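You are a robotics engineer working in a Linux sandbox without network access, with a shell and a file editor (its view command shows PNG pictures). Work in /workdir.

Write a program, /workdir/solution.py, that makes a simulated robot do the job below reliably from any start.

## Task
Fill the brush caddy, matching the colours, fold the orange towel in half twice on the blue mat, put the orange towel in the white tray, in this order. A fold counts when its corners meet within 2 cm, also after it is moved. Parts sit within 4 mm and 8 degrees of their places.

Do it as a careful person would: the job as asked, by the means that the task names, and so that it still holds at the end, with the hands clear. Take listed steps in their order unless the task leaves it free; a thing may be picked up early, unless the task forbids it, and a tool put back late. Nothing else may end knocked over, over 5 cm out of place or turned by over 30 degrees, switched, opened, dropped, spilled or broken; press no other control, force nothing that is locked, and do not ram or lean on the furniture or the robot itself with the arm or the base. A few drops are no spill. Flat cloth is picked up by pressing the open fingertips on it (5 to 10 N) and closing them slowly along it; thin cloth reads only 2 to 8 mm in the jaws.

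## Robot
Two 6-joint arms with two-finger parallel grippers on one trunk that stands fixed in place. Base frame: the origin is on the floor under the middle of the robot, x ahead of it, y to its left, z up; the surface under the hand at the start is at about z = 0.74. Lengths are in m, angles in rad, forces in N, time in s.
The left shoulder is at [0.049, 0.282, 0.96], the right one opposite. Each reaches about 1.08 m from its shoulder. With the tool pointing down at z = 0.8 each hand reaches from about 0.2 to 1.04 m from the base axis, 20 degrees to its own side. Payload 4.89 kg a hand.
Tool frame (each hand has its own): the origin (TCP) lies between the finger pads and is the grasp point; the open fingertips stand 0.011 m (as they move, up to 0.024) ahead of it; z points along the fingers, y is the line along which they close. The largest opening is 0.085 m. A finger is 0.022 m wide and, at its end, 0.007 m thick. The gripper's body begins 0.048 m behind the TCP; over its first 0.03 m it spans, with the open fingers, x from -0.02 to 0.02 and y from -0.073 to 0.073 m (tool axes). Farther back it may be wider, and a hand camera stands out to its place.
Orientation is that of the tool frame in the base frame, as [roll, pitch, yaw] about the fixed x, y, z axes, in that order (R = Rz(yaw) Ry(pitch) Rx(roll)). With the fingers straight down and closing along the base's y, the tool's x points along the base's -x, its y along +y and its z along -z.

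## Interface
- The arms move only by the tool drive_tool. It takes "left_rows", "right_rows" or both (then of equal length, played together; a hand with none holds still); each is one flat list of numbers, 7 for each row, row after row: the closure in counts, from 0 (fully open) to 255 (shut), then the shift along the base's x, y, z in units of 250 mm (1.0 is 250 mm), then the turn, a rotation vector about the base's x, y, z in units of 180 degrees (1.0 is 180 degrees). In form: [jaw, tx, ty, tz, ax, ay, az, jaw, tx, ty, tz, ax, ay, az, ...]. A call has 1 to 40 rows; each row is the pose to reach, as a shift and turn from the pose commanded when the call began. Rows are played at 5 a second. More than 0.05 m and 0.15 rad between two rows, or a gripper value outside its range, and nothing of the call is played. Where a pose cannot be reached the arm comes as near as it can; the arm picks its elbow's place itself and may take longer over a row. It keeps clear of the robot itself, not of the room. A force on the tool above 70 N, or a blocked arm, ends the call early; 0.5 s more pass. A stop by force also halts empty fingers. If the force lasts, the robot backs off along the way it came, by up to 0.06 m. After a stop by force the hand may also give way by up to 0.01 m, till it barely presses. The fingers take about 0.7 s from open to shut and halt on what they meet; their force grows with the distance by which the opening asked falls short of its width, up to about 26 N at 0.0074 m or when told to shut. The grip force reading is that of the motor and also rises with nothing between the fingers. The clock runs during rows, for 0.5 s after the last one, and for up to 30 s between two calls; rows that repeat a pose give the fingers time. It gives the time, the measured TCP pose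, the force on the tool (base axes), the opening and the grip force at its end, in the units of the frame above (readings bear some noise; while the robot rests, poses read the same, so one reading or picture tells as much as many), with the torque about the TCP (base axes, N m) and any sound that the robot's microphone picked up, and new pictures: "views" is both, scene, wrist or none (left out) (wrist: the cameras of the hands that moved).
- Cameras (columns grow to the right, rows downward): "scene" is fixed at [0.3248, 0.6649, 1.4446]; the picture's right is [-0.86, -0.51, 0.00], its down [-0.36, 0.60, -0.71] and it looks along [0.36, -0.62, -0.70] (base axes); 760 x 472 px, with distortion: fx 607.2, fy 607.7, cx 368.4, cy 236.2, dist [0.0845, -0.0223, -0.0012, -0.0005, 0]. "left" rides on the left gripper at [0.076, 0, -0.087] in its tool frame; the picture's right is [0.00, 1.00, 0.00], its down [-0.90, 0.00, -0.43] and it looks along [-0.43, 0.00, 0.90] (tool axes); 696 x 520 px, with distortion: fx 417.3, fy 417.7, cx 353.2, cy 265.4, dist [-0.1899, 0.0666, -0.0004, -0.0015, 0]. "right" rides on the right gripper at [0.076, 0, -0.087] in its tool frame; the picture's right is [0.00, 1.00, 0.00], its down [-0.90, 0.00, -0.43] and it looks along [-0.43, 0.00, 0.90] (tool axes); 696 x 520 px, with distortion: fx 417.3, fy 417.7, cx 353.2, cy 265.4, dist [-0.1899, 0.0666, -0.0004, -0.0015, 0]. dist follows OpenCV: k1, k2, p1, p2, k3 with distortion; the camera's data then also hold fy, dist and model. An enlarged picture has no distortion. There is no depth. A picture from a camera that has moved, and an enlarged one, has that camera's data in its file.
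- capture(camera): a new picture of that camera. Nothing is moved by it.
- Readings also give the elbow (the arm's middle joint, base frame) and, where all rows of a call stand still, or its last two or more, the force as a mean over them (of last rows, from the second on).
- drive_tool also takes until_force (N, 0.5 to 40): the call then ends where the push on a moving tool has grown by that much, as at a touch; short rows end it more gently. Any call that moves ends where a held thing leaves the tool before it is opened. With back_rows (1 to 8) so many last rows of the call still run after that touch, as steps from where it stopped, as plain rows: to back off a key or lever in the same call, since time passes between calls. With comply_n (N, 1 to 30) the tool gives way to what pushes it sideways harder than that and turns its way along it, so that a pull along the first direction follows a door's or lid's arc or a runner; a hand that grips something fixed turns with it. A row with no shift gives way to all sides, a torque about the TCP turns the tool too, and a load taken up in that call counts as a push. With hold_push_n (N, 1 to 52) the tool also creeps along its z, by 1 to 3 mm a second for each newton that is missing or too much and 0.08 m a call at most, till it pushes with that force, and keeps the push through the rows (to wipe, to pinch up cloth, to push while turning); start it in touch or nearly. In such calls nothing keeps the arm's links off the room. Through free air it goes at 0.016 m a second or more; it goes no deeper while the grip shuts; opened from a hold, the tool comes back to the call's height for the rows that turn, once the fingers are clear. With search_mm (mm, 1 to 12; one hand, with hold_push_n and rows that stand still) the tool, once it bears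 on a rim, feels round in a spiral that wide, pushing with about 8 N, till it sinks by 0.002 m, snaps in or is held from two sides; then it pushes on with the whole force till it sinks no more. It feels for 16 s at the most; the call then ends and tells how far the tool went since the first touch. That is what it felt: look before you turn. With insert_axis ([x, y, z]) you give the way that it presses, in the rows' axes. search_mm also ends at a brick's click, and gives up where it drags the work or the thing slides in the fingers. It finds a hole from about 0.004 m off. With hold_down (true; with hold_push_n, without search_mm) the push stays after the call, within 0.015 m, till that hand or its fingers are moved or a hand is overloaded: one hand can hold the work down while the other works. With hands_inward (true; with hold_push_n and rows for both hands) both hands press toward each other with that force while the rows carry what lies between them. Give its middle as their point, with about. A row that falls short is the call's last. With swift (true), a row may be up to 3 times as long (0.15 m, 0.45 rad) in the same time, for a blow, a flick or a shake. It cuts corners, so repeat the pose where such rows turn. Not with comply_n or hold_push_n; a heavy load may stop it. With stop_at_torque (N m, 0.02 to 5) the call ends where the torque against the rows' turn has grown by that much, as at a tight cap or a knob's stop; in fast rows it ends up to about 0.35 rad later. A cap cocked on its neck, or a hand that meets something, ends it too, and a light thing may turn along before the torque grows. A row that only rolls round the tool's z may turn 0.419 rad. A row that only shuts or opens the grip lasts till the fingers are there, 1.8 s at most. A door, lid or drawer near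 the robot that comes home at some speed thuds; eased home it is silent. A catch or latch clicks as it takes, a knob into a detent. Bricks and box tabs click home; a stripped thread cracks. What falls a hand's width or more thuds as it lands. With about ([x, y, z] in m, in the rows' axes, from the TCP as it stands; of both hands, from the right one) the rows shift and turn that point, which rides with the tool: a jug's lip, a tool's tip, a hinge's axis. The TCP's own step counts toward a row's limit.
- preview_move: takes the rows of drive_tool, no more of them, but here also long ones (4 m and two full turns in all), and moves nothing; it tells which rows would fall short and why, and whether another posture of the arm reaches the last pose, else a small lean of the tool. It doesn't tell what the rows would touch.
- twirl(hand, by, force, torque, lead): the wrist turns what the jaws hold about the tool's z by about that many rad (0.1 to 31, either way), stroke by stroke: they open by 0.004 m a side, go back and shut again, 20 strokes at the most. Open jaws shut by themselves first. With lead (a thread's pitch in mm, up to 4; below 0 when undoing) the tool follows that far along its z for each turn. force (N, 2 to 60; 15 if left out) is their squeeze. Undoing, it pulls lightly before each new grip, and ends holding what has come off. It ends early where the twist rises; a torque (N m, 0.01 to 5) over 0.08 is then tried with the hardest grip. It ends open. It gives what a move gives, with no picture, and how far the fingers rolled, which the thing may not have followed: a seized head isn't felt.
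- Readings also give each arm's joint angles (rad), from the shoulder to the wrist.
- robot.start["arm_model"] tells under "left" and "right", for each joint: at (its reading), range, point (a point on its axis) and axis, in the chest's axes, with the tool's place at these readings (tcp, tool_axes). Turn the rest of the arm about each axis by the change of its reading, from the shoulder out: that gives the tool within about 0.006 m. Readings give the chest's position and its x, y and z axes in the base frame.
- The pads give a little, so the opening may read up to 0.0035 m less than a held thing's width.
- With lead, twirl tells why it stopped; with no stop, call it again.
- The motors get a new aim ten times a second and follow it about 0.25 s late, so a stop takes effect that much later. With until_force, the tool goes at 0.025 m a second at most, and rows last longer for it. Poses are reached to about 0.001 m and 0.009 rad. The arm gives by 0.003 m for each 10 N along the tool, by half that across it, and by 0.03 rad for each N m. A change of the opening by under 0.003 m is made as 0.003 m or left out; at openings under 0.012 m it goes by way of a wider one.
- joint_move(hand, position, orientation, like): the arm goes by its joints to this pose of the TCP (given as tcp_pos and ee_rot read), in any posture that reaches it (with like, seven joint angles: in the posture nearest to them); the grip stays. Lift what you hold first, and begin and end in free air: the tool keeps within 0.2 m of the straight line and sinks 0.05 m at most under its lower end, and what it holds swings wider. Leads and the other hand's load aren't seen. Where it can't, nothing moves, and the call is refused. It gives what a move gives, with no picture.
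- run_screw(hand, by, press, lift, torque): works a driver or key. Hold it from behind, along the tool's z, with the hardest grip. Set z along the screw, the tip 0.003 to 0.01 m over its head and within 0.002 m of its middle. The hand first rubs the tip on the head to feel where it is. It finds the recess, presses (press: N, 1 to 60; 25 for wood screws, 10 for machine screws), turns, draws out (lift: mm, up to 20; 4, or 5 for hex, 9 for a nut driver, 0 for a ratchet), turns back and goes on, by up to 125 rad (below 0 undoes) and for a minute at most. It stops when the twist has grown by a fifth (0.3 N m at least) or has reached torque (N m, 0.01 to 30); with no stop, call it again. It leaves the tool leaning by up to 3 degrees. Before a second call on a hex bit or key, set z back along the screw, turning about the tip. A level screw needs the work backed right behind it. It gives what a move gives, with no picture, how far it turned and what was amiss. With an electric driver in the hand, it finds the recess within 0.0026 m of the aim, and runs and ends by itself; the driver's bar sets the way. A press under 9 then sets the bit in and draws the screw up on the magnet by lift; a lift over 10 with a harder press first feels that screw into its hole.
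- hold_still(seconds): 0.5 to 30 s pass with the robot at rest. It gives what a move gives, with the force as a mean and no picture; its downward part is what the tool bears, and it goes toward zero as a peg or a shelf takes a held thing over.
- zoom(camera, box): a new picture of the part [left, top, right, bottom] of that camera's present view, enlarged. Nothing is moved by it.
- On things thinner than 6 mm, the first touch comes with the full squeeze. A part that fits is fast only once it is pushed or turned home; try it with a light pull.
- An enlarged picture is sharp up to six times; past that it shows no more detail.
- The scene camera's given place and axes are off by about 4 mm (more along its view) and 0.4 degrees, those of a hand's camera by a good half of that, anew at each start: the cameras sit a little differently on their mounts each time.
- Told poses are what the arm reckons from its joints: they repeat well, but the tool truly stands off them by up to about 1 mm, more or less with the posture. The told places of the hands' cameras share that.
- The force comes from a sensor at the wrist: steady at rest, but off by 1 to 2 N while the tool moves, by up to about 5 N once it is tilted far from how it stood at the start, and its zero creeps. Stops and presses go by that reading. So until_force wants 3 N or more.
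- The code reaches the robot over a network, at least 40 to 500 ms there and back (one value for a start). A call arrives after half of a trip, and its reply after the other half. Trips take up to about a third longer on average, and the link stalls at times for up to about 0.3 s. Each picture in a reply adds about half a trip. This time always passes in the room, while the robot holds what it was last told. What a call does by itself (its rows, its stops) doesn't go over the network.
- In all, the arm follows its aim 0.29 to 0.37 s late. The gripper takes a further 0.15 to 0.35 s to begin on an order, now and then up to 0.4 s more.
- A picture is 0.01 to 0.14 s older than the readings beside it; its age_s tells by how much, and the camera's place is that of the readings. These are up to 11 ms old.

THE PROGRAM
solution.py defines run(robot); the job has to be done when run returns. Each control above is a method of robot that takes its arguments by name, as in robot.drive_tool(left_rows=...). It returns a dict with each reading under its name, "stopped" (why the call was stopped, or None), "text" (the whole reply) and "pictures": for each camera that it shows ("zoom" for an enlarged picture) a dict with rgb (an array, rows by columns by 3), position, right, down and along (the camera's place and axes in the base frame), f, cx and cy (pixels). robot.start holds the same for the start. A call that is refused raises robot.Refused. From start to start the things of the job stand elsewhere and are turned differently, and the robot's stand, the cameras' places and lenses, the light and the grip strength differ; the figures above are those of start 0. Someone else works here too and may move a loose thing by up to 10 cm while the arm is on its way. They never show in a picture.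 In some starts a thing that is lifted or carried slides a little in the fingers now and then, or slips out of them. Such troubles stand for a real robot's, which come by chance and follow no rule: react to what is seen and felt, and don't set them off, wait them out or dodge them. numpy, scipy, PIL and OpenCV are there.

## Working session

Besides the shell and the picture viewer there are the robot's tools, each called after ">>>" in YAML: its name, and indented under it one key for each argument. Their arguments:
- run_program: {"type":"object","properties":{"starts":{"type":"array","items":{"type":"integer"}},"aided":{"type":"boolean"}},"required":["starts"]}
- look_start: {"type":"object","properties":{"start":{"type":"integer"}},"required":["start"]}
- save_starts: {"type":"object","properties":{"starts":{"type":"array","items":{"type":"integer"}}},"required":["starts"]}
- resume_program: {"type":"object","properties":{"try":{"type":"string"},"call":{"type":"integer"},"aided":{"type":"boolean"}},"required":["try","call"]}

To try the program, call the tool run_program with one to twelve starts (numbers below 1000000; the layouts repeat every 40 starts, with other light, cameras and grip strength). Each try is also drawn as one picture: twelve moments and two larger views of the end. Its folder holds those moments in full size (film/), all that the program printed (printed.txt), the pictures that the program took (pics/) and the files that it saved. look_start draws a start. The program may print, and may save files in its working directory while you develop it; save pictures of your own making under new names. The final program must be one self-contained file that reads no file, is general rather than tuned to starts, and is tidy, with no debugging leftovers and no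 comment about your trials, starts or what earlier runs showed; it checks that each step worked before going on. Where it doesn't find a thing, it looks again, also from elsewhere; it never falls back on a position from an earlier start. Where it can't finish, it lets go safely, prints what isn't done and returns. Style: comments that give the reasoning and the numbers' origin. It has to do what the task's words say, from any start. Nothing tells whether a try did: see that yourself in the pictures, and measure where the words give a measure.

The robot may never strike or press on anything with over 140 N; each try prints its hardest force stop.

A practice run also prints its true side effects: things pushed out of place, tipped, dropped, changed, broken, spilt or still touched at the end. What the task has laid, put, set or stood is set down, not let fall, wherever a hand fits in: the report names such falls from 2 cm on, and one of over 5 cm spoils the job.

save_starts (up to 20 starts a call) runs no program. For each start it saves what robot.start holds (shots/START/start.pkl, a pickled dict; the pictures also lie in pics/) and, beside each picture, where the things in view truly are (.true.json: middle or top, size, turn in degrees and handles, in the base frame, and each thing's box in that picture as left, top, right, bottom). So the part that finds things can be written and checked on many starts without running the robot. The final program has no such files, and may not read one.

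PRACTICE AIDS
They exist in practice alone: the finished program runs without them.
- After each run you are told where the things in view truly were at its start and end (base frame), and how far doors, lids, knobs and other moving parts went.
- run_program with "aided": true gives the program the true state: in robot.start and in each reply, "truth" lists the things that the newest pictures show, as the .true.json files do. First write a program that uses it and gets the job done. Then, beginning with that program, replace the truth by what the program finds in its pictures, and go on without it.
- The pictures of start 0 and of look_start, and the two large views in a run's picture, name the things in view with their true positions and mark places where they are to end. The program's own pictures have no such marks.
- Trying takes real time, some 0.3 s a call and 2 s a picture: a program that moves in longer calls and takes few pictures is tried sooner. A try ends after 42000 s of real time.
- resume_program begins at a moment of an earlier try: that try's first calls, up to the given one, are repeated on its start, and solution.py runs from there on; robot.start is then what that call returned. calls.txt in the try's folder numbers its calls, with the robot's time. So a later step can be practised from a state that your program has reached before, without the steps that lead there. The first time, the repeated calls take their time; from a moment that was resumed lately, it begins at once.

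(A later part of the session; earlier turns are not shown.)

```bash
cd /workdir && cat src/f_towel.py src/g_run.py
```

```text
# ---------------------------------------------------------------- folding the towel

SHUT_TIP = tip_ahead(0)
HELD = 0.027    # a pinched corner is held this far inside both its edges
HALF = SIDE / 2 - HELD      # so the hands hold an edge straight at twice this apart


def other(hand):
    return HANDS[hand == "left"]


class Pinch:
    """A pleat that is gathered from the towel's rim at `xy` along `inward`.

    The outer finger stands on the mat, so that the lowest ply is taken too, and the tool leans
    so that the inner one bears as well.
    """

    # By the number of plies: opening, lean, push, and the least that the jaws read with all held.
    WAYS = {1: (0.05, 0.05, 7, 0.0015), 2: (0.05, 0.1, 9, 0.004), 4: (0.07, 0.2, 10, 0.008)}

    def __init__(self, xy, inward, yaw, plies=1):
        self.xy, self.inward = xy, inward
        self.opening, lean, self.push, self.least = self.WAYS[plies]
        tips = at_height(xy + inward * (self.opening / 2 - 0.005),
                         TABLE + min(plies * PLY / 2, 0.008))
        self.pose = Pose(tips, yaw, lean * inward, tip_ahead(self.opening))

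    @staticmethod
    def at_corner(hand, corner, far=False):
        """Along the diagonal, or nearer the longer leg if little of the other one lies free."""
        # The inner pad comes down 45 mm from the corner and reaches 12 mm to each side.
        angle = np.arcsin(np.clip((min(corner.lengths) - 0.012) / 0.045, 0.14, np.sqrt(0.5)))
        long = int(np.argmax(corner.lengths))
        inward = unit(np.cos(angle) * corner.legs[long] + np.sin(angle) * corner.legs[1 - long])
        side = SIGN[hand] * np.pi / 2
        yaw = wrap(bearing(inward) + side)
        # Past 2.2 rad the wrist may come to its stop, so the fingers swap their parts.
        pinch = Pinch(corner.xy, inward, wrap(yaw + np.pi * (abs(yaw) > 2.2)))
        # The turn after which the towel's near edge, or its `far` one, points to the other hand.
        pinch.turn = wrap(-side - bearing(corner.legs[(hand == "left") != far]))
        return pinch


class Hold:
    """Two places for the hands, which follow each other anticlockwise round the towel. The rim
    between them becomes the near edge, or the far one if the hands need to turn less for that."""

    def __init__(self, first, last):
        self.apart, self.true = distance(first.xy, last.xy), first.score * last.score
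        # Two true corners a side apart are neighbours for sure; all else is a guess.
        self.sure = self.true > 0.2 and self.apart > SIDE - 0.04
        for far in (False, True):
            self.far = far
            self.corners = dict(zip(HANDS, (last, first) if far else (first, last)))
            self.pinches = {hand: Pinch.at_corner(hand, corner, far)
                            for hand, corner in self.corners.items()}
            self.turn = max(abs(pinch.turn) for pinch in self.pinches.values())
            if self.turn < (1.6 if self.sure else 1.9):
                break


class TowelJob:
    """Spreads the towel, folds it twice and lays it in the tray."""

    def __init__(self, rig, mat, caddy):
        self.rig, self.mat, self.caddy = rig, mat, caddy
        self.middle, self.tray = mat, None
        # Where a lost towel is looked for: on the mat, then round it, beginning with the tray.
        around = 0.25 * heading(np.arange(-1, 3) * np.pi / 2)
        self.elsewhere = itertools.cycle([np.zeros(2), *around])
        self.folds, self.carried, self.gap = 0, False, None
        self.stacked = 0    # plies that may lie under the top corner since folds were given up
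        self.refolds = 0    # how often folds were given up
        self.hangs = 0      # how often the towel was hung out
        self.misses = 0     # tries in a row that didn't get the towel into the air
        self.spreads = []   # the holds tried since the towel was last hung out or folded
        # From a heap to the tray it takes five steps, and about eight more to begin again.
        self.steps_left = 60
        # The towel is spread from the mat's near side on, as far as the arms can fold up. Its
        # middle line keeps from the tray on the right as far as the caddy on the left allows.
        self.near = max(mat[0] - 0.17, 0.38)
        for off in np.arange(0.005, 0.046, 0.005):
            self.line = mat[1] - off
            edge = np.array([self.near, self.line + SIDE / 2]) + np.outer(np.arange(34), [0.01, 0])
            if caddy.gap(edge).min() > 0.025 and caddy.gap(edge[0]) > 0.1:
                break

    def run(self):
        while self.steps_left:
            self.steps_left -= 1
            try:
                if self.step():
                    break
            except Failed as trouble:
                print(f"{trouble}; looking again")
                self.let_go()
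        else:
            raise Failed(f"the towel is not {'in the tray' if self.folds == 2 else 'folded twice'}")
        if self.gap > 0.02:
            raise Failed(f"the towel is in the tray, but with its corners {self.gap:.3f} m apart")

    def step(self):
        """See how the towel lies and do what comes next. Gives whether it is done."""
        if self.tray is None:
            self.look_for_tray()
        outline = self.survey()
        if self.folds == 2:
            self.look_for_tray()
        sheet = Sheet(outline, -np.pi / 2 * self.carried)
        if self.folds and not self.is_neat(sheet):
            self.give_up_folds()
        elif self.folds == 2:
            if self.tray.gap(outline.xy).max() < 0.002:
                return True
            self.carry(outline, sheet)
        elif self.folds == 1:
            self.fold_across(outline, sheet)
        elif corners := self.flat_corners(outline, sheet):
            pinches = {hand: Pinch.at_corner(hand, corners[hand]) for hand in HANDS}
            if self.make_room(outline, pinches):
                self.fold_over(corners)
        else:
            if outline.area > 0.35 * SIDE ** 2:     # more than a packet covers
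                self.stacked = int(self.stacked > 0 or sheet.has_size(1))
            self.open_out(outline)
        return False

    def is_neat(self, sheet):
        """Are the folds made so far good enough to go on?"""
        try:
            if not (sheet.has_size(self.folds) and sheet.is_plain()):
                raise Failed("the folded towel is out of shape")
            if self.folds == 1:
                # The second fold would hide a corner that lies short or a pleat in the edge.
                corners, short, aside = zip(*map(sheet.top_corner, (1, -1)))
                if max(short) > 0.008 or max(aside) > 0.015 or distance(*corners) < SIDE - 0.009:
                    raise Failed("the first fold's edges don't meet")
                return True
            # The gap is measured to about 2 mm, so at first it has to be that much under 2 cm.
            # A packet that there are no steps left to do again is kept as it is.
            self.gap = spatial.distance.pdist(self.packet_corners(sheet)).max()
            if self.gap > (0.0185 if self.refolds < 2 else 0.02) and self.steps_left > 15:
                raise Failed(f"the corners lie {self.gap:.3f} m apart")
            return True
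        except Failed as flaw:
            print(f"{flaw}; opening the towel again")
            return False

    def packet_corners(self, sheet):
        """The four corners, from the top down, of a packet that is open at its near right."""
        top, _, beyond = sheet.top_corner(1)
        # The second ply stands out to the right. If its corner is set back, so is the outline's.
        tip = max(sheet.outline.xy, key=lambda xy: xy @ (sheet.right - sheet.away))
        second = top + beyond * sheet.right + max((tip - top) @ sheet.away, 0) * sheet.away
        # Seen from outside at 45 degrees, the upper two corners no longer hide the third.
        inward = unit(sheet.away - sheet.right)
        beside = at_height(top - 0.08 * inward, TABLE + 0.07)
        view = self.rig.look("right", self.rig.reaching("right", beside, bearing(inward)))
        self.rise("right")
        rim = Outline(view, top, self.floor() + 0.003, half=0.08).xy
        third, side_end = (rim[np.argmax(rim @ (slant * sheet.right - sheet.away))]
                           for slant in (1.3, 0.4))
        # The lowest one stays hidden. The inner ply's two ends stand out by 13 mm in all, and
        # by 10 mm more after carrying. Nor can it lie beyond where the near side ends.
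        lowest = min(third - max(0.013 + 0.01 * self.carried - beyond, 0.002) * sheet.right,
                     side_end - 0.002 * sheet.right, key=lambda xy: xy @ sheet.right)
        # The edges bend near a corner, which puts the outer two 1 to 2 mm off their lines.
        return [top - 0.001 * (sheet.right + sheet.away), second, third,
                lowest + 0.002 * sheet.away]

    def give_up_folds(self):
        if self.folds:
            self.stacked, self.refolds = 2 ** self.folds - 1, self.refolds + 1
        self.folds, self.carried = 0, False

    def flat_corners(self, outline, sheet):
        """The near corners, if the towel lies open and no pleat would get into a pinch there."""
        places = {(far, hand): sheet.place(far * sheet.depth, (hand == "right") * sheet.width)
                  for far in (0, 1) for hand in HANDS}
        found = {key: corner for corner in outline.corners() for key, xy in places.items()
                 if distance(corner.xy, xy) < 0.03}
        near = {hand: found.get((0, hand)) for hand in HANDS}
        if not (sheet.has_size(0) and sheet.fill > 0.93 and all(near.values())):
            return None
        # A pleat takes up 3 cm or more. A far corner may be hidden by the caddy.
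        sides = [distance(one.xy, two.xy) for one, two in itertools.combinations(found.values(), 2)]
        legs = [min(corner.lengths) for corner in near.values()]
        return near if min(sides) > SIDE - 0.022 and min(legs) > 0.034 else None

    # ------------------------------------------------------------ looking

    def facing(self, hand, xy, far, yaw=0.0):
        """The pose that shows this place from `far`, from as straight above as the arm can."""
        # The middle of what the fingers leave free of the picture is 0.27 rad off the tool's z.
        beside, ahead = 0.076 - far * np.sin(0.27), far * np.cos(0.27) - 0.087
        return self.rig.reaching(hand, at_height(xy + beside * heading(yaw), TABLE), yaw,
                                 -0.27 * heading(yaw), ahead)

    def outline(self, hand, centre):
        view = self.rig.view(hand)
        view.hide(self.caddy.hull(), 2)     # its wood is nearly the towel's colour
        return Outline(view, centre, self.floor() + 2 ** self.folds * PLY - 0.001)

    def floor(self):
        return TRAY_FLOOR if self.carried else TABLE

    def look(self, hand, xy, far, yaw=0.0):
        self.rig.look(hand, self.facing(hand, xy, far, yaw), opening=OPEN)
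        return self.outline(hand, xy)

    def park(self, hand):
        """Where a hand waits, out of the other one's way and picture."""
        y = max(self.line + 0.36, 0.05) if hand == "left" else self.line - 0.26
        return self.rig.reaching(hand, [self.near, y, 1.05], 0.0, (0, 0.15 * SIGN[hand]))

    def survey(self):
        """The whole outline of the towel."""
        self.rig.go("left", self.park("left"), opening=OPEN, roughly=True)
        far = (0.45, 0.36, 0.3)[self.folds]
        for _ in range(4):
            try:
                outline = self.look("right", self.middle, far)
            except Failed:
                self.middle = self.mat + next(self.elsewhere)
                raise
            moved, self.middle = distance(outline.middle, self.middle), outline.middle
            if not outline.seen.all():
                far = min(far + 0.05, 0.5)
            elif far > 0.4 and np.ptp(outline.xy, axis=0).max() < 0.3 and not self.folds:
                far = 0.38      # a heap is small, and its hems show better from nearer by
            elif moved < 0.04:
                break
        return outline

    def look_for_tray(self):
        """Find the tray, which stands right of the mat; first in the picture at hand."""
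        near = self.mat + [0, -0.33] if self.tray is None else self.tray.xy
        for off in ([None] if self.tray else []) + [(0, 0.03), (-0.08, 0.08), (0.08, 0)]:
            if off:
                self.rig.go("left", self.park("left"), opening=OPEN, roughly=True)
                self.rig.look("right", self.facing("right", near + off, 0.42), opening=OPEN)
            tray, fit = find_tray(self.rig.view("right"), near, 0.16)
            if fit > 0.4:       # a true fit gives 0.6 to 0.9, a false one about 0.1
                self.tray = tray
                return
        raise Failed("the tray is not in sight")

    # ------------------------------------------------------------ handling cloth

    def clearance(self, pose, opening):
        """The hand's least gap to the caddy and to the tray's rim."""
        points = pose.pos + hand_points(opening) @ pose.rot.T
        to_rim = abs(self.tray.gap(points[points[:, 2] < TRAY_RIM + 0.005, :2]))
        return min(self.caddy.clearance(points), to_rim.min(initial=0.1))

    def room(self, hand, pinch, shift=(0, 0)):
        """The least of the hand's clearance and of what the arm has to spare at this pinch."""
        pose = pinch.pose.shifted(at_height(shift, 0))
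        return min(self.clearance(pose, pinch.opening), self.rig.spare_fold(hand, pose),
                   self.rig.spare_reach(hand, pose.shifted(0.03 * UP)),
                   pose.point(-WRIST)[1] - self.rig.right_limit + 0.02)

    def holding(self, hand):
        """Shut on nothing the jaws read 0; a pleat of one ply reads 3 mm or more."""
        return not self.rig.asked[hand] and self.rig.opening(hand) > 0.0015

    def check_holding(self, *hands):
        for hand in hands:
            if not self.holding(hand):
                raise Failed(f"the towel is not in the {hand} hand")

    def tips(self, hand):
        return self.rig.pose(hand).point(SHUT_TIP)

    def held_at(self, hand, xy, z, yaw, lean=(0.0, 0.0)):
        """The pose with the shut fingertips at this place."""
        return self.rig.reaching(hand, at_height(xy, z), yaw, lean, SHUT_TIP)

    def pinch(self, pinches):
        """Come down on the rim by feel and gather a pleat there."""
        rig = self.rig
        rig.move({hand: [(self.above(hand, pinch.pose, 0.09), pinch.opening),
                         (pinch.pose.shifted(0.025 * UP), None)]
                  for hand, pinch in pinches.items()}, rest=1)
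        rig.move({hand: [(pinch.pose.shifted(0.002 * UP), None)]
                  for hand, pinch in pinches.items()}, speed=0.02, until_force=6)
        self.gather(pinches)

    def gather(self, pinches):
        """Press the open fingertips on the cloth, shut them slowly and lift a little."""
        rig, way = self.rig, next(iter(pinches.values()))
< truncated lines 293-508 >
... pleat in its middle, and draw it out on the mat."""
        rig, hand = self.rig, "right"
        self.give_up_folds()
        self.misses += 1
        # The diagonal runs to the near left, so that an edge may come to face the robot.
        end, axis = np.array([self.near + 0.01, self.line + 0.09]), heading(-0.5)
        if corner:
            # Corners on top of each other would stay so; every third time that is allowed for.
            pinch = self.aim(hand, corner)
            self.take_top(hand, pinch, max(self.stacked, self.hangs % 3 // 2))
            self.stacked, yaw = 0, bearing(axis) + wrap(pinch.pose.yaw - bearing(pinch.inward))
        else:
            # Where the hand has to lean, the jaws close across that lean, so that both bear.
            lean = self.held_at(hand, outline.core, TABLE, 0.0).lean
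            yaw = -np.pi / 2 * (abs(lean[1]) > abs(lean[0]))
            pinch = Pinch(outline.core, left_of(heading(yaw)), yaw)
            self.press_on(outline.core, pinch.opening, yaw)
            self.gather({hand: pinch})
        self.check_holding(hand)
        self.hangs, self.spreads, self.misses = self.hangs + 1, [], 0
        rig.go(hand, self.above(hand, rig.pose(hand), 0.2),
               *(self.held_at(hand, end + along * axis, TABLE + z, yaw)
                 for along, z in ((0.2, 0.46), (0.36, 0.45))), speed=0.15, rest=3)
        self.check_holding(hand)
        rig.go(hand, *(self.held_at(hand, end + along * axis, TABLE + z, yaw)
                       for along, z in ((0.36, 0.39), (0.05, 0.05), (0, 0.012))), speed=0.12)
        self.smooth_out({hand: axis})
        self.middle = end + 0.17 * axis

    def aim(self, hand, corner, far=False, within=0.025):
        """Look at the corner again from close by, just before it is taken."""
        yaw = Pinch.at_corner(hand, corner).pose.yaw
        for _ in range(2):
            outline = self.look(hand, corner.xy, 0.25, yaw)
            seen = corner_near(outline.corners(slack=1.0) if isinstance(corner, Corner)
                               else outline.straights(), corner.xy, within)
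            moved, corner, within = distance(seen.xy, corner.xy), seen, 0.025
            if moved < 0.03:
                break
        pinch = Pinch.at_corner(hand, corner, far)
        if self.room(hand, pinch) < 0.003:
            raise Failed(f"the {hand} hand has no room at its corner")
        return pinch

    def spread(self, hold, first, aside):
        """Let the towel hang from both hands and draw it flat onto the mat."""
        rig, second = self.rig, other(first)
        rig.go(second, self.park(second), roughly=True)
        pinches = {first: self.aim(first, hold.corners[first], hold.far)}
        self.take_top(first, pinches[first], self.stacked)
        rig.go(first, aside, speed=0.1)
        self.check_holding(first)
        pinches[second] = self.aim(second, hold.corners[second], hold.far, within=0.07)
        self.take_top(second, pinches[second], self.stacked)
        self.stacked = 0
        yaws = {hand: pinch.pose.yaw + pinch.turn for hand, pinch in pinches.items()}
        left, right = map(self.tips, HANDS)
        # The cameras, which reach 0.1 m out from the fingers, come to face each other.
        half, slant = max(distance(left, right) / 2, 0.114), wrap(bearing(left - right) - np.pi / 2)

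        def swung(rest):
            """The hands go round each other to stand side by side, with this much still to go."""
            goal = np.array([self.near + 0.12, self.line, 0.95])
            middle = goal + rest * ((left + right) / 2 - goal)
            across = half * left_of(heading(rest * slant))
            return {hand: self.held_at(hand, middle[:2] + SIGN[hand] * across, middle[2],
                                       yaws[hand] - rest * pinches[hand].turn) for hand in HANDS}

        def leg(before, z):
            """So far before the place where the held edge is set down."""
            return self.both(2 * HALF - before if hold.far else before, z, half, yaws)

        self.together(*map(swung, (0.67, 0.33, 0)), self.both(0.15, 1.1, half, yaws),
                      speed=0.15, rest=2)
        # The edge is pulled taut by feel, and eased again so that the grips aren't strained.
        self.together(self.both(0.15, 1.1, SIDE / 2 - 0.008, yaws), speed=0.015, until_force=3)
        half = distance(*map(self.tips, HANDS)) / 2 - 0.003
        self.together(leg(0.27, 1.1), speed=0.15, rest=3)
        self.together(leg(0.27, 1.045), leg(0.05, 0.785), leg(0.0, TABLE + 0.01), speed=0.12)
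        self.smooth_out({hand: turned(pinch.inward, pinch.turn) for hand, pinch in pinches.items()})
        self.middle = np.array([self.near + HALF, self.line])

    # ------------------------------------------------------------ folding

    def fold_over(self, corners):
        """Hang the towel from its near corners, lay it down away from the robot, and bring
        those corners back onto the lower ones."""
        self.rig.move({hand: [(self.facing(hand, corner.xy, 0.25, SIGN[hand] * np.pi / 4), OPEN)]
                       for hand, corner in corners.items()}, rest=1, roughly=True, views="wrist")
        seen = {hand: corner_near(self.outline(hand, corner.xy).corners(slack=1.0), corner.xy, 0.02)
                for hand, corner in corners.items()}
        self.pinch({hand: Pinch.at_corner(hand, seen[hand]) for hand in HANDS})

        def leg(ahead, z, degrees):
            yaws = {hand: SIGN[hand] * np.radians(degrees) for hand in HANDS}
            return self.both(ahead, z, HALF, yaws, left)

        left = 0.0
        for tries_left in (2, 1, 0):
            self.together(leg(0.05, 0.925, 70), leg(-0.04, 1.045, 100), speed=0.15, rest=2)
            self.together(leg(0.06, 1.01, 100), leg(0.13, 0.965, 100), leg(0.18, 0.885, 45),
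                          leg(0.1, 0.835, 45), speed=0.12, rest=1, views="wrist")
            if lower := self.lower_corners():
                # The towel may hang askew. The right hand needs 25 mm between it and the tray.
                short = 0.025 - self.tray.gap(lower[1] + [HELD, 0])
                if short < 0.005 or not tries_left:
                    break
                left = min(left + short, 0.03)
        else:
            self.together(leg(0.05, 0.925, 70), leg(0.15, 1.1, 45), speed=0.15)
            raise Failed("the towel's lower edge doesn't come to lie flat")

        def over(lower, ahead, z, half=HALF):
            # The second fold leaves the inner ply 2 cm longer than the outer one. Laid half of
            # that to the right, it ends half of that off at either end.
            right = unit(lower[1] - lower[0])
            middle = (lower[0] + lower[1]) / 2 + ahead * left_of(right) + 0.01 * right
            along = half * turned(right, -0.04)     # the edge turns with that shift
            return {hand: self.held_at(hand, middle - SIGN[hand] * along, TABLE + z,
                                       bearing(left_of(right)) + SIGN[hand] * np.pi / 4)
                    for hand in HANDS}

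        # Now that the lower edge is known, a little over half of the towel is laid down again, so
        # that the upper half comes back taut and finds the crease by itself.
        self.together(over(lower, 0.12, 0.125), over(lower, 0.175, 0.11), over(lower, 0.12, 0.11),
                      over(lower, 0.07, 0.085), speed=0.1, rest=1, views="wrist")
        lower = self.lower_corners() or lower
        self.together(over(lower, 0.042, 0.045), over(lower, HELD + 0.005, 0.016, HALF - 0.005),
                      speed=0.08)
        right = unit(lower[1] - lower[0])
        away = left_of(right)
        self.smooth_out({hand: unit(away + SIGN[hand] * right) for hand in HANDS}, plies=2)
        self.spreads = []
        self.folds, self.middle = 1, (lower[0] + lower[1]) / 2 + SIDE / 4 * away

    def lower_corners(self):
        """The two corners that lie on the mat under the hands, if both lie flat."""
        lower = []
        for hand in HANDS:
            expected = np.array([self.near + 0.03, self.line + SIGN[hand] * SIDE / 2])
            near = [corner for corner in self.outline(hand, expected).corners()
                    if distance(corner.xy, expected) < 0.07 and corner.score > 0.3]
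            if not near:
                return None
            lower.append(min(near, key=lambda corner: distance(corner.xy, expected)).xy)
        return lower if abs(distance(*lower) - SIDE) < 0.015 else None

    def fold_across(self, outline, sheet):
        """Take the strip's left end in an arc onto its right end."""
        rig, hand = self.rig, "right"
        right, away, yaw = sheet.right, sheet.away, bearing(sheet.away)

        def on_end(outline, side):
            """The place on this end's rim that lies 6 cm from the open side, near the corners."""
            inside = outline.rim(sheet.centre + side * 0.09 * right, -away) + 0.06 * away
            return outline.rim(inside, side * right)

        def over(xy, along, z, back=0.0):
            return self.held_at(hand, xy + along * right, TABLE + z, yaw, -back * right)

        start = on_end(outline, -1)
        pinch = Pinch(start, right, yaw, plies=2)
        if not self.make_room(outline, {hand: pinch}):
            return
        self.pinch({hand: pinch})
        rig.go(hand, over(start, 0.04, 0.045), over(start, 0.08, 0.1), over(start, 0.15, 0.125),
               speed=0.12, rest=1, views="wrist")
        self.check_holding(hand)
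        # The lying half slides a little as the other one is lifted, so its end is measured now.
        # Carrying moves the lower plies about 5 mm off the open side; that is allowed for.
        end = on_end(self.outline(hand, sheet.centre), 1) + 0.005 * away
        back = 0.3
        rig.go(hand, over(end, -0.115, 0.09, back), over(end, -0.09, 0.045, back), speed=0.12)
        rig.go(hand, over(end, -0.065, 0.04, back), speed=0.04, rest=1)
        self.check_holding(hand)
        # How much cloth the pinch has taken differs. So the hand stops short, and the left camera
        # measures from the lower end to the crease, which moves half as far as the hand draws on.
        # At a usual 164 mm the ends meet if the hand lets go 51 mm before the lower one.
        inside, beside = end - 0.1 * right, end - 0.13 * right - 0.04 * away
        seen = self.look("left", beside, 0.36, np.pi / 2)
        length = (seen.rim(beside, right) - seen.rim(inside, -right, PLY)) @ right
        along = -0.051 + 2 * np.clip(length - 0.164, -0.007, 0.007)
        rig.go(hand, over(end, along, 0.04, back), speed=0.04, rest=1)
        rig.go("left", self.park("left"), roughly=True)
        # The cloth that is gathered in the jaws falls outward as the hand draws off.
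        rig.go(hand, opening=0.04, rest=1)
        rig.go(hand, *(over(end, along + 0.03, z, back) for z in (0.042, 0.09)), speed=0.08)
        self.folds, self.middle = 2, sheet.centre + SIDE / 4 * right
        self.stroke(end - 0.04 * away, right)

    def stroke(self, end, way):
        """Brush over the packet to this end, so that no corner stays curled back."""
        def over(along, z):
            return self.held_at("right", end + along * way, TABLE + z, bearing(left_of(way)))

        self.rig.go("right", over(-0.1, 0.09), opening=0.001)
        self.rig.go("right", over(-0.1, 0.032), over(-0.08, 0.028), over(-0.005, 0.028),
                    over(-0.005, 0.06), speed=0.06)
        self.rise("right")

    def carry(self, outline, sheet):
        """Let the packet hang from its open corner, where the pinch keeps all four corners
        together, and lay it into the tray with its closed corner first."""
        rig, hand = self.rig, "right"
        inward = unit(sheet.away - sheet.right)
        corner = sheet.place(0.003, sheet.width - 0.003)
        pinch = Pinch(corner, inward, bearing(inward) - np.pi / 2, plies=4)
        if not self.make_room(outline, {hand: pinch}):
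            return
        self.pinch({hand: pinch})
        held = self.tips(hand)[:2]
        hangs = sheet.place(sheet.depth, 0) - held
        free = np.linalg.norm(hangs) - 0.015
        # A quarter turn takes the held corner to the tray's left, so the arm keeps off the wall.
        turn = wrap(self.tray.yaw - bearing(sheet.away)) - np.pi / 2
        goal = self.tray.xy + turned(held - sheet.centre + 0.01 * pinch.inward, turn)
        turn += 0.2     # the packet swings round by that much as the hand leans along the wall

        def over(xy, along, z, turn, lean=0.3):
            return self.held_at(hand, xy + along * turned(unit(hangs), turn), TABLE + z,
                                pinch.pose.yaw + turn, lean * turned(pinch.inward, turn))

        rig.go(hand, over(held, 0.015, 0.07, 0), over(held, 0.07, free + 0.07, 0), speed=0.1)
        rig.go(hand, over(goal, 0.95 * free, free + 0.07, turn), speed=0.12, rest=2)
        self.check_holding(hand)
        # It is drawn a little as it lands. The plies have slid on each other while they hung
        # straight, and slide back as the hand leans back over the packet for a moment.
        way = [(0.95, 1, 0), (0.47, 0.7, -0.3), (0.1, 0.35, -0.5), (0, 0.1, -0.5), (0, 0.11, 0.3)]
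        rig.go(hand, *(over(goal, along * free, z * free + 0.004, turn, lean)
                       for along, z, lean in way), speed=0.08)
        self.middle, self.carried = self.tray.xy, True
        rig.go(hand, over(goal, -0.005, 0.036, turn), opening=0.04, least=3, rest=1)
        rig.go(hand, over(goal, -0.015, 0.076, turn), speed=0.08)
        self.rise(hand)


# ---------------------------------------------------------------- the whole job

def look_for_mat(rig):
    """The mat's middle. Everything else is looked for from there."""
    mat, _ = find_mat([rig.view(hand) for hand in HANDS], np.array([0.62, -0.2]), 0.35)
    for off in ((-0.12, -0.22), (-0.15, -0.1), (-0.05, -0.2), (-0.2, -0.2)):
        pose, before = rig.reaching("right", at_height(mat + off, 1.1), 0.0, (-0.1, -0.1)), mat
        mat, score = find_mat([rig.look("right", pose, opening=OPEN)], mat, 0.15)
        if score > 0.3 and distance(mat, before) < 0.1:
            return mat
    raise Failed("the blue mat is not in sight")


def run(robot):
    rig = Rig(robot)
    to_do = ["fill the caddy", "fold the towel twice and put it in the tray"]
    try:
        mat = look_for_mat(rig)
        # A shelf hangs over the table 25 cm beyond the mat's middle and a wall stands 50 cm to
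        # its right. The wrist and forearm reach up to 9 and 15 cm beyond the wrist's middle.
        rig.far_limit, rig.right_limit = mat[0] + 0.16, mat[1] - 0.3
        filling = CaddyJob(rig, mat)
        filling.run()
        del to_do[0]
        TowelJob(rig, mat, filling.caddy).run()
    except Failed as trouble:
        print(f"Gave up: {trouble}. Not done: {'; '.join(to_do)}.")
    else:
        print("Done: the caddy is filled and the folded towel lies in the tray.")
```

```bash
cd /workdir && sed -n 290,512p src/f_towel.py
```

```text
    def gather(self, pinches):
        """Press the open fingertips on the cloth, shut them slowly and lift a little."""
        rig, way = self.rig, next(iter(pinches.values()))
        rig.move({hand: [(None, None)] for hand in pinches}, least=3, hold_push_n=way.push)
        # Sliding inward while they shut, the fingers take the cloth well up between the pads.
        rig.move({hand: [(rig.pose(hand).shifted(at_height(0.012 * pinch.inward, 0)), 0.0)]
                  for hand, pinch in pinches.items()},
                 least=round(way.opening / 0.007), rest=2, hold_push_n=way.push)
        rig.move({hand: [(rig.pose(hand).shifted(0.02 * UP), None)] for hand in pinches}, speed=0.1)
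        if min(map(rig.opening, pinches)) < way.least:
            raise Failed("the fingers didn't get all plies of the towel")

    def peel(self, hand, pinch, under):
        """Like a pinch, but the fingertips pass just over `under` plies and leave them lying.
        Gives whether there was anything on top of them."""
        def tips(opening, along, z):
            return Pose(at_height(pinch.xy + along * pinch.inward, z), pinch.pose.yaw,
                        0.12 * pinch.inward, tip_ahead(opening))

        rig, along = self.rig, pinch.opening / 2 - 0.005
        start = tips(pinch.opening, along, TABLE + (under + 0.5) * PLY)
        rig.go(hand, self.above(hand, start, 0.08), start.shifted(0.025 * UP),
               opening=pinch.opening, rest=1)
        rig.go(hand, start, speed=0.02, until_force=4)
        z = rig.pose(hand).point(tip_ahead(pinch.opening))[2]
        # The inner finger stands nearly still while the outer one pushes the ply's edge to it.
        rig.go(hand, tips(0, 2 * along, z), opening=0.0, least=8, rest=3)
        rig.go(hand, tips(0, 2 * along, z + 0.02), speed=0.1, roughly=True)
        return self.holding(hand)

    def take_top(self, hand, pinch, stacked):
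        """Take the top ply alone, where up to so many others lie under it."""
        ladder = np.arange(stacked + 0.5, 0.75, -0.5)
        if not any(self.peel(hand, pinch, under) for under in ladder):
            self.pinch({hand: pinch})

    def above(self, hand, pose, by):
        """The same fingertips' place this much higher, leaning more if the reach needs it."""
        tips = pose.point(SHUT_TIP)
        return self.held_at(hand, tips, tips[2] + by, pose.yaw, pose.lean)

    def rise(self, *hands):
        """Straight up, to above everything on the table."""
        poses = {hand: self.rig.pose(hand) for hand in hands}
        self.rig.move({hand: [(self.above(hand, pose, max(0.9 - pose.pos[2], 0)), None)]
                       for hand, pose in poses.items()}, roughly=True)

    def both(self, ahead, z, half, yaws, left=0.0):
        """A leg for each hand: fingertips `ahead` of the near side, `half` to either side of a
        line that runs `left` of the middle one. A hand leans away from the caddy or the tray if
        it would come close."""
        leg = {}
        for hand in HANDS:
            xy = [self.near + ahead, self.line + left + SIGN[hand] * half]
            for lean in np.arange(0, 0.45, 0.1):
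                leg[hand] = self.held_at(hand, xy, z, yaws[hand], (0, SIGN[hand] * lean))
                if self.clearance(leg[hand], 0.03) > 0.012:
                    break
        return leg

    def together(self, *legs, **options):
        self.rig.move({hand: [(leg[hand], None) for leg in legs] for hand in HANDS}, **options)
        self.check_holding(*HANDS)

    def smooth_out(self, inward, plies=1):
        """Open while stroking outward just over the cloth, so that the pleat comes undone."""
        paths, opening = {}, Pinch.WAYS[1][0]

        def stroke(hand, out, rise=0.003):
            tips = at_height(self.tips(hand)[:2] - out * inward[hand], TABLE + plies * PLY + rise)
            now = self.rig.pose(hand)
            return self.rig.reaching(hand, tips, now.yaw, now.lean, tip_ahead(opening))

        for hand in inward:
            out = 0.01
            while out < 0.065 and self.clearance(stroke(hand, out + 0.01), opening) > 0.008:
                out += 0.01
            paths[hand] = [(pose, opening) for pose in (
                stroke(hand, min(out, opening / 2)), stroke(hand, out), stroke(hand, out, 0.05))]
        self.rig.move(paths, speed=0.06, roughly=True)
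        self.rise(*inward)

    def press_on(self, xy, opening, yaw=0.0):
        """Set the right hand's open fingertips lightly on the towel here. Gives their height."""
        def tips(z):
            return self.rig.reaching("right", at_height(xy, z), yaw, ahead=tip_ahead(opening))

        self.rig.go("right", tips(TABLE + 0.13), tips(TABLE + 0.07), opening=opening, rest=1)
        self.rig.go("right", tips(TABLE + 0.002), speed=0.015, until_force=3)
        return self.rig.pose("right").point(tip_ahead(opening))[2]

    def shove(self, outline, shift):
        """Slide the towel. Pressed in its middle it moves as a whole, as the mat is smooth."""
        tips = at_height(outline.core + shift, self.press_on(outline.core, 0.07))
        self.rig.go("right", self.rig.reaching("right", tips, ahead=tip_ahead(0.07)),
                    speed=0.05, rest=1)
        self.rise("right")
        self.middle = outline.middle + shift

    def shift_for(self, outline, pinches):
        """How far the towel has to slide to give the hands room for these pinches; or None."""
        def room(shift):
            return min(self.room(hand, pinch, shift) for hand, pinch in pinches.items())

        def free(shift):
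            rim = outline.xy[::10] + shift
            return min(self.caddy.gap(rim).min(), self.tray.gap(rim).min(),
                       MAT_HALF + 0.03 - np.abs(rim - self.mat).max())

        if room((0, 0)) > 0.008:
            return np.zeros(2)
        shifts = Grid(self.mat - outline.middle, 0.135, 0.015).xy.reshape(-1, 2)
        shift = max(shifts, key=lambda shift: min(room(shift), 0.025) + 2 * min(free(shift), 0.01)
                    - 0.02 * np.linalg.norm(shift) - 0.04 * (room(shift) < 0.012))
        return shift if room(shift) > 0.01 and self.tray.gap(outline.middle) > 0.02 else None

    def make_room(self, outline, pinches):
        """Gives whether the hands have room for these pinches. If not, moves the towel."""
        shift = self.shift_for(outline, pinches)
        if shift is None:
            self.hang_out(outline)
        elif shift.any():
            self.shove(outline, shift)
        return shift is not None and not shift.any()

    def let_go(self):
        """After a mishap: set down what is still held, and free both hands."""
        rig = self.rig
        holding = [hand for hand in HANDS if self.holding(hand)]
        for hand in HANDS:
            if hand not in holding:
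                rig.go(hand, opening=max(rig.opening(hand), 0.04), roughly=True)
                self.rise(hand)
                rig.go(hand, self.park(hand), roughly=True)
        if not holding:
            return
        tips = {hand: self.tips(hand) for hand in holding}
        middle = np.mean(list(tips.values()), 0)
        if middle[2] > TABLE + 0.14 and not self.folds:
            # Cloth that hangs is drawn from far to near as it comes down, so that it lands spread.
            self.middle = np.array([self.near + 0.15, self.line])
            way = [(self.middle + [0.1, 0], min(middle[2], 1.1)),
                   (self.middle - [0.11, 0], TABLE + 0.03)]
            rig.move({hand: [(self.held_at(hand, xy + (tips[hand] - middle)[:2], z,
                                           rig.pose(hand).yaw), None) for xy, z in way]
                      for hand in holding}, speed=0.1, roughly=True)
        low = TABLE + 0.014 + self.folds * PLY
        rig.move({hand: [(rig.pose(hand).shifted((low - self.tips(hand)[2]) * UP), None)]
                  for hand in holding}, speed=0.05, until_force=8, roughly=True)
        rig.move({hand: [(None, 0.045)] for hand in holding}, rest=1, roughly=True)
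        self.rise(*holding)

    # ------------------------------------------------------------ spreading

    def holds(self, outline):
        """The holds by which the towel may be spread, the most promising first."""
        corners, ranked = outline.corners(), []
        guesses = sum(not hold.sure for hold in self.spreads)
        for first, last in itertools.permutations(corners + outline.straights(), 2):
            if max(first.score, last.score) < 0.4:
                continue
            # True corners may lie close together. Any other place has to be far enough from the
            # corner for both hands; then the corner's other edge hangs free and lands in the open.
            hold, way = Hold(first, last), (last.index - first.index) % len(outline.xy)
            legs = [min(*place.lengths, 0.05) for place in (first, last)]
            # One of the two has to lie well open, to be still free when the other is lifted.
            if ((0.1 if hold.true > 0.2 else 0.285) < hold.apart < SIDE + 0.02 and max(legs) > 0.033
                    and hold.turn < 1.9 and len(self.spreads) < 5 and (hold.sure or guesses < 2)):
                passed = sum(corner.score for corner in corners
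                             if 0 < (corner.index - first.index) % len(outline.xy) < way)
                ranked.append((hold.true + 0.3 * (first.score + last.score) + 15 * sum(legs)
                               - 0.2 * hold.turn - 0.2 * hold.far - passed
                               - 3 * max(0.001 * way - SIDE, 0), hold))
        return [hold for _, hold in sorted(ranked, key=lambda trial: -trial[0])]

    def aside(self, hand, hold):
        """Where the corner that is taken first waits, so that the other hand has room."""
        second = other(hand)
        stays, pinch = hold.corners[second].xy, hold.pinches[second].pose
        between, taken = hold.corners[hand].xy - stays, hold.pinches[hand].pose
        apart = np.clip(hold.apart - 0.03, 0.22, 0.25)
        comes = [self.park(second)] * 2 + [self.facing(second, stays, 0.25, pinch.yaw), pinch]
        for toward in (0.0, 0.5, 1.0, 2.0):     # along the edge if it can, else more to its side
            xy = stays + apart * unit(unit(between) + [0, toward * SIGN[hand]])
            pose = self.held_at(hand, xy, TABLE + 0.09, taken.yaw)
            if self.clearance(pose, 0.02) > 0.015 and self.rig.can({
                    hand: [(taken, None)] + [(pose, None)] * 3,
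                    second: [(leg, None) for leg in comes]}):
                return pose
        return None

    def open_out(self, outline):
        """Spread the towel with both hands; or else hang it out by one corner, to stretch it."""
        # A hold or corner that couldn't be taken is passed over after a while.
        for hold in self.holds(outline)[self.misses // 3:5] if self.stacked < 2 else []:
            shift = self.shift_for(outline, hold.pinches)
            if shift is None:
                continue
            if shift.any():
                self.misses += 1
                self.shove(outline, shift)
                return
            # The more covered corner is taken first, as lifting the other one might bury it.
            first = min(HANDS, key=lambda hand: (isinstance(hold.corners[hand], Corner),
                                                 min(*hold.corners[hand].lengths, 0.04)))
            if aside := self.aside(first, hold):
                self.spreads.append(hold)
                self.misses += 1
                self.spread(hold, first, aside)
                self.misses = 0
                return
        true = sorted((corner for corner in outline.corners() if corner.score > 0.4),
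                      key=lambda corner: -min(*corner.lengths, 0.05))
        corner = (true + [None])[self.misses % (len(true) + 1)]
        if not corner or self.make_room(outline, {"right": Pinch.at_corner("right", corner)}):
            self.hang_out(outline, corner)

    def hang_out(self, outline, corner=None):
        """Lift the towel by a corner, or by a pleat in its middle, and draw it out on the mat."""
        rig, hand = self.rig, "right"
        self.give_up_folds()
        self.misses += 1
        # The diagonal runs to the near left, so that an edge may come to face the robot.
```

>>> resume_program:
  try: "096_start454"
  call: 162
  aided: true

```text
start 454: the program ran to its end; ended at 433 s after 22 calls; force stops 0; side effects: none; picture: runs/097_start454/film.png
truly, at the start (base frame, m): brush caddy middle [0.689, 0.17, 0.758], turned 97.0 degrees; red dauber brush middle [0.451, 0.156, 0.784], turned 14.0 degrees; green dauber brush middle [0.577, 0.287, 0.784], turned -4.0 degrees; yellow dauber brush middle [0.557, 0.193, 0.784], turned 18.0 degrees; black dauber brush middle [0.403, 0.266, 0.784], turned 76.0 degrees; teal bottle middle [0.44, 0.37, 0.79], turned 111.0 degrees; purple bottle middle [0.595, 0.382, 0.79], turned 110.0 degrees; orange towel middle [0.651, -0.128, 0.759], its own corners [[0.578, -0.051, 0.743], [0.584, -0.17, 0.743], [0.677, -0.272, 0.743], [0.619, -0.04, 0.773]], 29% lying open; blue mat top [0.595, -0.08, 0.74], turned 90.0 degrees; tray top [0.555, -0.43, 0.744], turned -90.0 degrees; white tray middle [0.555, -0.43, 0.755], turned -90.0 degrees
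truly, at the end (base frame, m): brush caddy middle [0.69, 0.17, 0.758], turned 97.0 degrees; red dauber brush middle [0.724, 0.117, 0.792], turned 23.0 degrees; green dauber brush middle [0.717, 0.173, 0.792], turned -50.0 degrees; yellow dauber brush middle [0.711, 0.228, 0.792], turned -14.0 degrees; black dauber brush middle [0.662, 0.166, 0.792], turned 100.0 degrees; teal bottle middle [0.668, 0.111, 0.798], turned 80.0 degrees; purple bottle middle [0.655, 0.223, 0.798], turned 79.0 degrees; orange towel middle [0.385, 0.018, 0.754], its own corners [[0.326, 0.103, 0.736], [0.34, 0.096, 0.705], [0.404, 0.095, 0.743], [0.436, 0.085, 0.743]], 21% lying open; blue mat top [0.595, -0.08, 0.74], turned 90.0 degrees
towel [ 0.549 -0.426] tray [ 0.556 -0.428]
lifted at try 1
t432 open 0.21 | 133x172 0.90
[0.05, 0.0127, 0.012]
```

View /workdir/runs/097_start454/film.png

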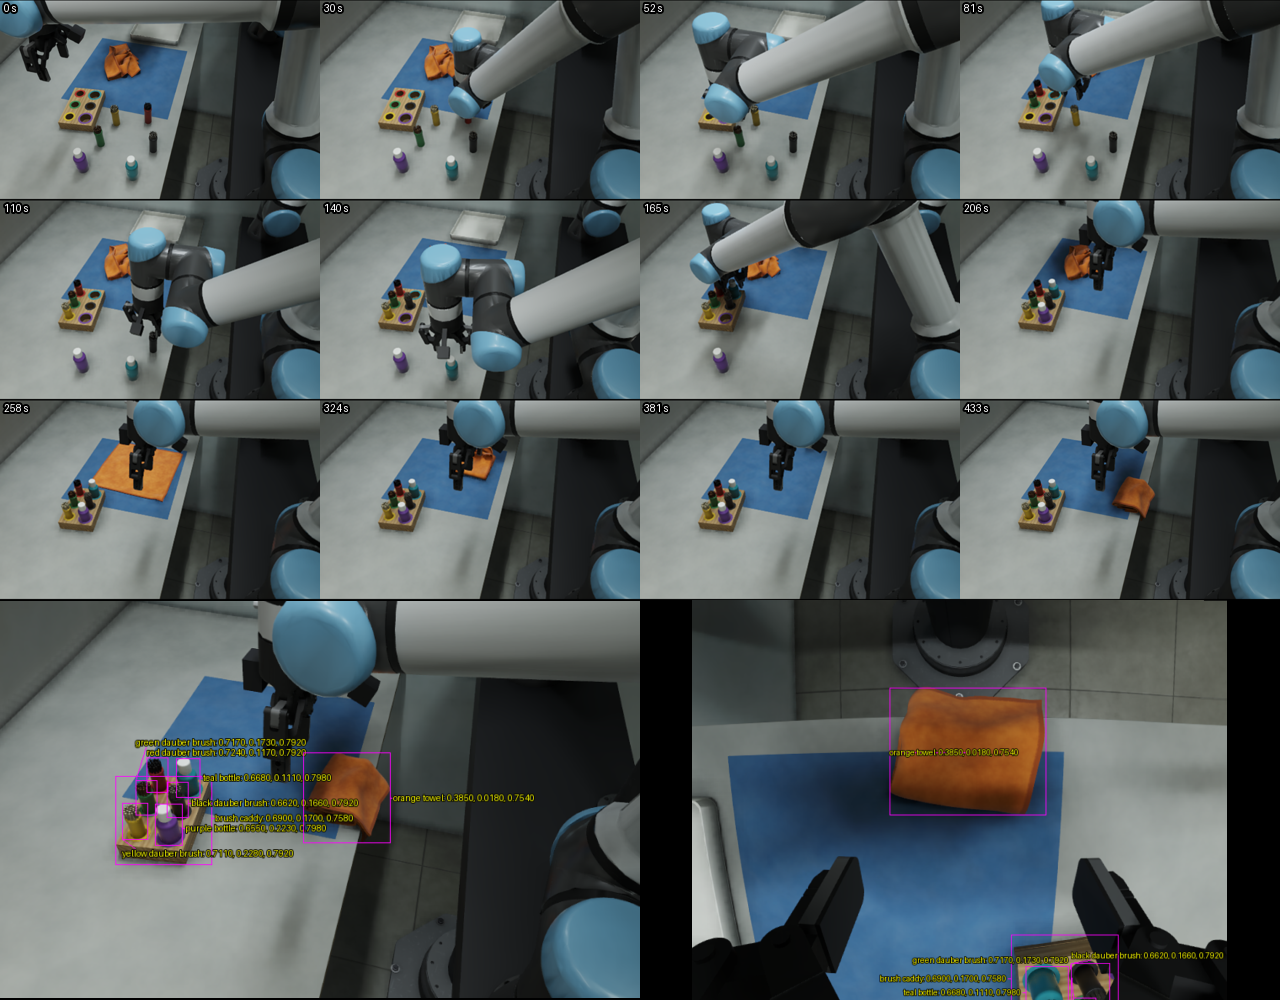

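```bash
cd /workdir && cat dev/ed.py && cat dev/hooks.py && cat dev/s87.py | head -40
```

```text
class F:
    def __init__(s,p): s.p=p; s.s=open(p).read()
    def rep(s,a,b):
        assert a in s.s,a
        s.s=s.s.replace(a,b)
    def between(s,a,b,new):
        i=s.s.index(a); j=s.s.index(b,i) if b else len(s.s); s.s=s.s[:i]+new+s.s[j:]
    def __enter__(s): return s
    def __exit__(s,t,*a):
        if not t: open(s.p,'w').write(s.s)


import pickle, traceback
np.set_printoptions(precision=3, suppress=True, linewidth=200)
LOG=[]; MOVES=[]; LIMIT=99
def _wrap():
    ov=Rig.view; om=Rig.move
    def tag(): return '/'.join(f.name for f in traceback.extract_stack()[-6:-2] if f.name not in ('run','_run_code','<module>','look','go','together','<dictcomp>','<listcomp>'))
    def view(s,h):
        v=ov(s,h); r=s.reading
        if h in (r.get('pictures') or {}) and not (LOG and LOG[-1][1]==h and LOG[-1][2]['time_s']==r['time_s']):
            LOG.append((tag(),h,{k:(x if k!='pictures' else {h:dict(x[h],rgb=cv2.imencode('.jpg',x[h]['rgb'],[cv2.IMWRITE_JPEG_QUALITY,97,cv2.IMWRITE_JPEG_SAMPLING_FACTOR,cv2.IMWRITE_JPEG_SAMPLING_FACTOR_444])[1])}) for k,x in r.items() if k!='text'},s.cast[h],s.shift[h]))
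        return v
    def move(s,paths,*a,**k):
        out=om(s,paths,*a,**k)
        MOVES.append((tag(),{h:p[-1][0] and p[-1][0].pos for h,p in paths.items()},{k:x for k,x in s.reading.items() if k not in('pictures',)}))
        return out
    Rig.view=view; Rig.move=move
_wrap()
def truth_of(rig,name,r=None):
    tr=(r or rig.reading).get('truth') or []
    for t in (tr['things'] if isinstance(tr,dict) else tr):
        if t['name']==name.replace('brush','dauber brush') or t['name']==name: return t
def save():
    pickle.dump(LOG,open('log.pkl','wb')); pickle.dump(MOVES,open('moves.pkl','wb'))
def towel_job(robot):
    rig=Rig(robot); r=robot.capture(camera='scene')
    c=truth_of(rig,'brush caddy',r); mat=np.array(truth_of(rig,'blue mat',r)['top'][:2])
    return TowelJob(rig,mat,Caddy(c['centre'][:2],np.radians(c['yaw'])))
def own(rig): return np.array(truth_of(rig,'orange towel')['own_corners'])
def resumed(robot,folds):
    st=dict(robot.start)
    st['arm_model']={h:{'point':[[.06,SIGN[h]*.42,0]]} for h in HANDS}
    st['pictures']={h:robot.capture(camera=h)['pictures'][h] for h in HANDS}
    robot.start=st
    job=towel_job(robot); job.folds=folds; job.rig.far_limit=job.mat[0]+.16; job.rig.right_limit=job.mat[1]-.3
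    job.middle=np.array(truth_of(job.rig,'orange towel',robot.capture(camera='right'))['centre'][:2])
    return job
def describe(job):
    t=truth_of(job.rig,'orange towel')
    if not t: return 'unseen'
    oc=np.array(t['own_corners'])[:,:2]; P=lambda v:'(%d,%d)'%tuple((v*1000).round())
    if job.folds==1:
        z=np.array(t['own_corners'])[:,2]; o=np.argsort(-oc[:,1]); L=sorted(o[:2],key=lambda i:z[i]); R=sorted(o[2:],key=lambda i:z[i])
        return 'f1 '+P(oc[L[1]]-oc[L[0]])+P(oc[R[1]]-oc[R[0]])
    if job.folds==2:
        d=oc-oc.mean(0)
        if job.carried: d=left_of(d)
        return 'f2 %s max %.0f'%(''.join(map(P,d)),1000*distance(oc[:,None],oc[None]).max())
    return 'open %s'%t['lies_open']
def report(job):
    o=job.survey(); h=Sheet(o)
    print('t%.0f %s | %.0fx%.0f %.2f'%(job.rig.reading['time_s'],describe(job),h.depth*1000,h.width*1000,h.fill)); return h
SHOTS=[]
def observe(job,xy,frm,far=.26,tilt=1.15):
    """left camera looks at xy from level direction frm"""
    rig=job.rig; d=-unit(frm); yaw=wrap(bearing(d)); lean=tilt-.1
    p=Pose([0,0,0],yaw,lean*d); look=p.rot@np.array([-.1,0,.995]); cam=at_height(xy,TABLE+.03)-far*look
    # camera is below the tool when it leans away from it: keep it off the table
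    p=Pose(cam-p.rot@np.array([.076,0,-.087]),yaw,lean*d)
    rig.go('left',p.shifted(.12*UP),p,opening=OPEN,roughly=True); job.obs=at_height(xy,TABLE+.03)
def shot(job,label,at=None,half=.075):
    rig=job.rig; pic=rig.robot.capture(camera='left')['pictures']['left']
    v=View(pic,rig.pose('left'),OPEN,np.ones(3),np.zeros(3)); at=job.obs if at is None else at
    c=v.project(at); r=half*417/np.linalg.norm(at-v.origin)
    im=np.ascontiguousarray(rig.robot.zoom(camera='left',box=[int(c[0]-r),int(max(c[1]-.8*r,0)),int(c[0]+r),int(min(c[1]+.8*r,519))])['pictures']['zoom']['rgb'][...,::-1])
    im=cv2.resize(im[::-1,::-1].copy(),(400,320),interpolation=cv2.INTER_CUBIC); cv2.putText(im,label,(4,16),0,.5,(255,255,255)); SHOTS.append(im)
    ims=SHOTS+[im*0]*(-len(SHOTS)%4)
    cv2.imwrite('shots.png',np.vstack([np.hstack(ims[i:i+4]) for i in range(0,len(ims),4)]))
import os
def variant():
    """next free ticket; shared between resumed runs"""
    for k in range(200):
        try: os.close(os.open('/workdir/dev/tick/%d'%k,os.O_CREAT|os.O_EXCL)); return k
        except FileExistsError: pass
def frame(job,sheet):
    oc=own(job.rig)[:,:2]; oc=oc-oc.mean(0); return 1000*np.stack([oc@sheet.away,-oc@sheet.right],1)
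import numpy as np
from scipy.spatial.distance import pdist
np.set_printoptions(precision=1,suppress=True,linewidth=200)
C={
400:[[0.582,-0.349],[0.569,-0.345],[0.576,-0.342],[0.584,-0.348]],
401:[[0.434,-0.404],[0.417,-0.409],[0.424,-0.403],[0.433,-0.401]],
402:[[0.536,-0.403],[0.519,-0.403],[0.523,-0.402],[0.532,-0.402]],
403:[[0.584,-0.352],[0.571,-0.347],[0.574,-0.342],[0.586,-0.344]],
404:[[0.633,-0.351],[0.617,-0.352],[0.619,-0.348],[0.628,-0.35]],
405:[[0.381,-0.354],[0.366,-0.356],[0.37,-0.348],[0.38,-0.347]],
406:[[0.636,-0.403],[0.62,-0.404],[0.624,-0.4],[0.636,-0.403]],
409:[[0.587,-0.349],[0.572,-0.349],[0.572,-0.349],[0.583,-0.348]],
410:[[0.59,-0.35],[0.576,-0.352],[0.576,-0.347],[0.586,-0.351]],
411:[[0.488,-0.652],[0.471,-0.654],[0.475,-0.641],[0.479,-0.643]],
412:[[0.578,-0.355],[0.567,-0.351],[0.57,-0.349],[0.582,-0.35]],
413:[[0.494,-0.444],[0.474,-0.451],[0.479,-0.447],[0.482,-0.452]],
414:[[0.482,-0.352],[0.466,-0.355],[0.474,-0.348],[0.484,-0.347]],
415:[[0.542,-0.399],[0.526,-0.4],[0.527,-0.398],[0.528,-0.401]],
416:[[0.633,-0.352],[0.621,-0.35],[0.623,-0.349],[0.637,-0.345]],
417:[[0.579,-0.353],[0.565,-0.354],[0.569,-0.347],[0.579,-0.347]],
418:[[0.33,-0.608],[0.319,-0.607],[0.324,-0.6],[0.334,-0.601]],
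419:[[0.681,-0.352],[0.671,-0.351],[0.673,-0.345],[0.683,-0.35]],
420:[[0.635,-0.403],[0.622,-0.404],[0.622,-0.395],[0.63,-0.397]],
421:[[0.685,-0.353],[0.67,-0.356],[0.674,-0.341],[0.678,-0.343]],
422:[[0.581,-0.349],[0.567,-0.347],[0.57,-0.345],[0.581,-0.346]],
424:[[0.382,-0.355],[0.369,-0.354],[0.374,-0.351],[0.385,-0.347]],
425:[[0.482,-0.351],[0.474,-0.35],[0.476,-0.349],[0.49,-0.345]]}
for k,c in C.items():
    c=1000*np.array(c); print(k,'%.1f'%pdist(c).max(),(c[1:]-c[0]).ravel())
A=np.array([(np.array(c)[1:]-c[0]).ravel() for c in C.values()])*1000; print(A.mean(0),A.std(0))
if __name__=='__main__':
    import itertools
    A=A[:-1]; rng=np.random.default_rng(0); S=rng.multivariate_normal(A.mean(0),np.cov(A.T)*1.2,40000); R=[]
    for a,b,c in itertools.product((0,1,2,3),(-2,-1,0,1,2),(0,2,3,4,5)):
        P=np.concatenate([np.zeros((len(S),1,2)),S.reshape(-1,3,2)],1); P[:,[1,3],0]+=a; P[:,:2,0]+=b; P[:,:2,1]+=c
        g=np.linalg.norm(P[:,:,None]-P[:,None],axis=-1).max((1,2)); R.append((100*(g>20).mean(),100*(g>18.5).mean(),g.mean(),a,b,c))
    print(np.array(sorted(R)[:5])); print(np.array([r for r in R if r[4]==0 and r[3] in(0,2) and r[5] in (0,3,4)]))
```

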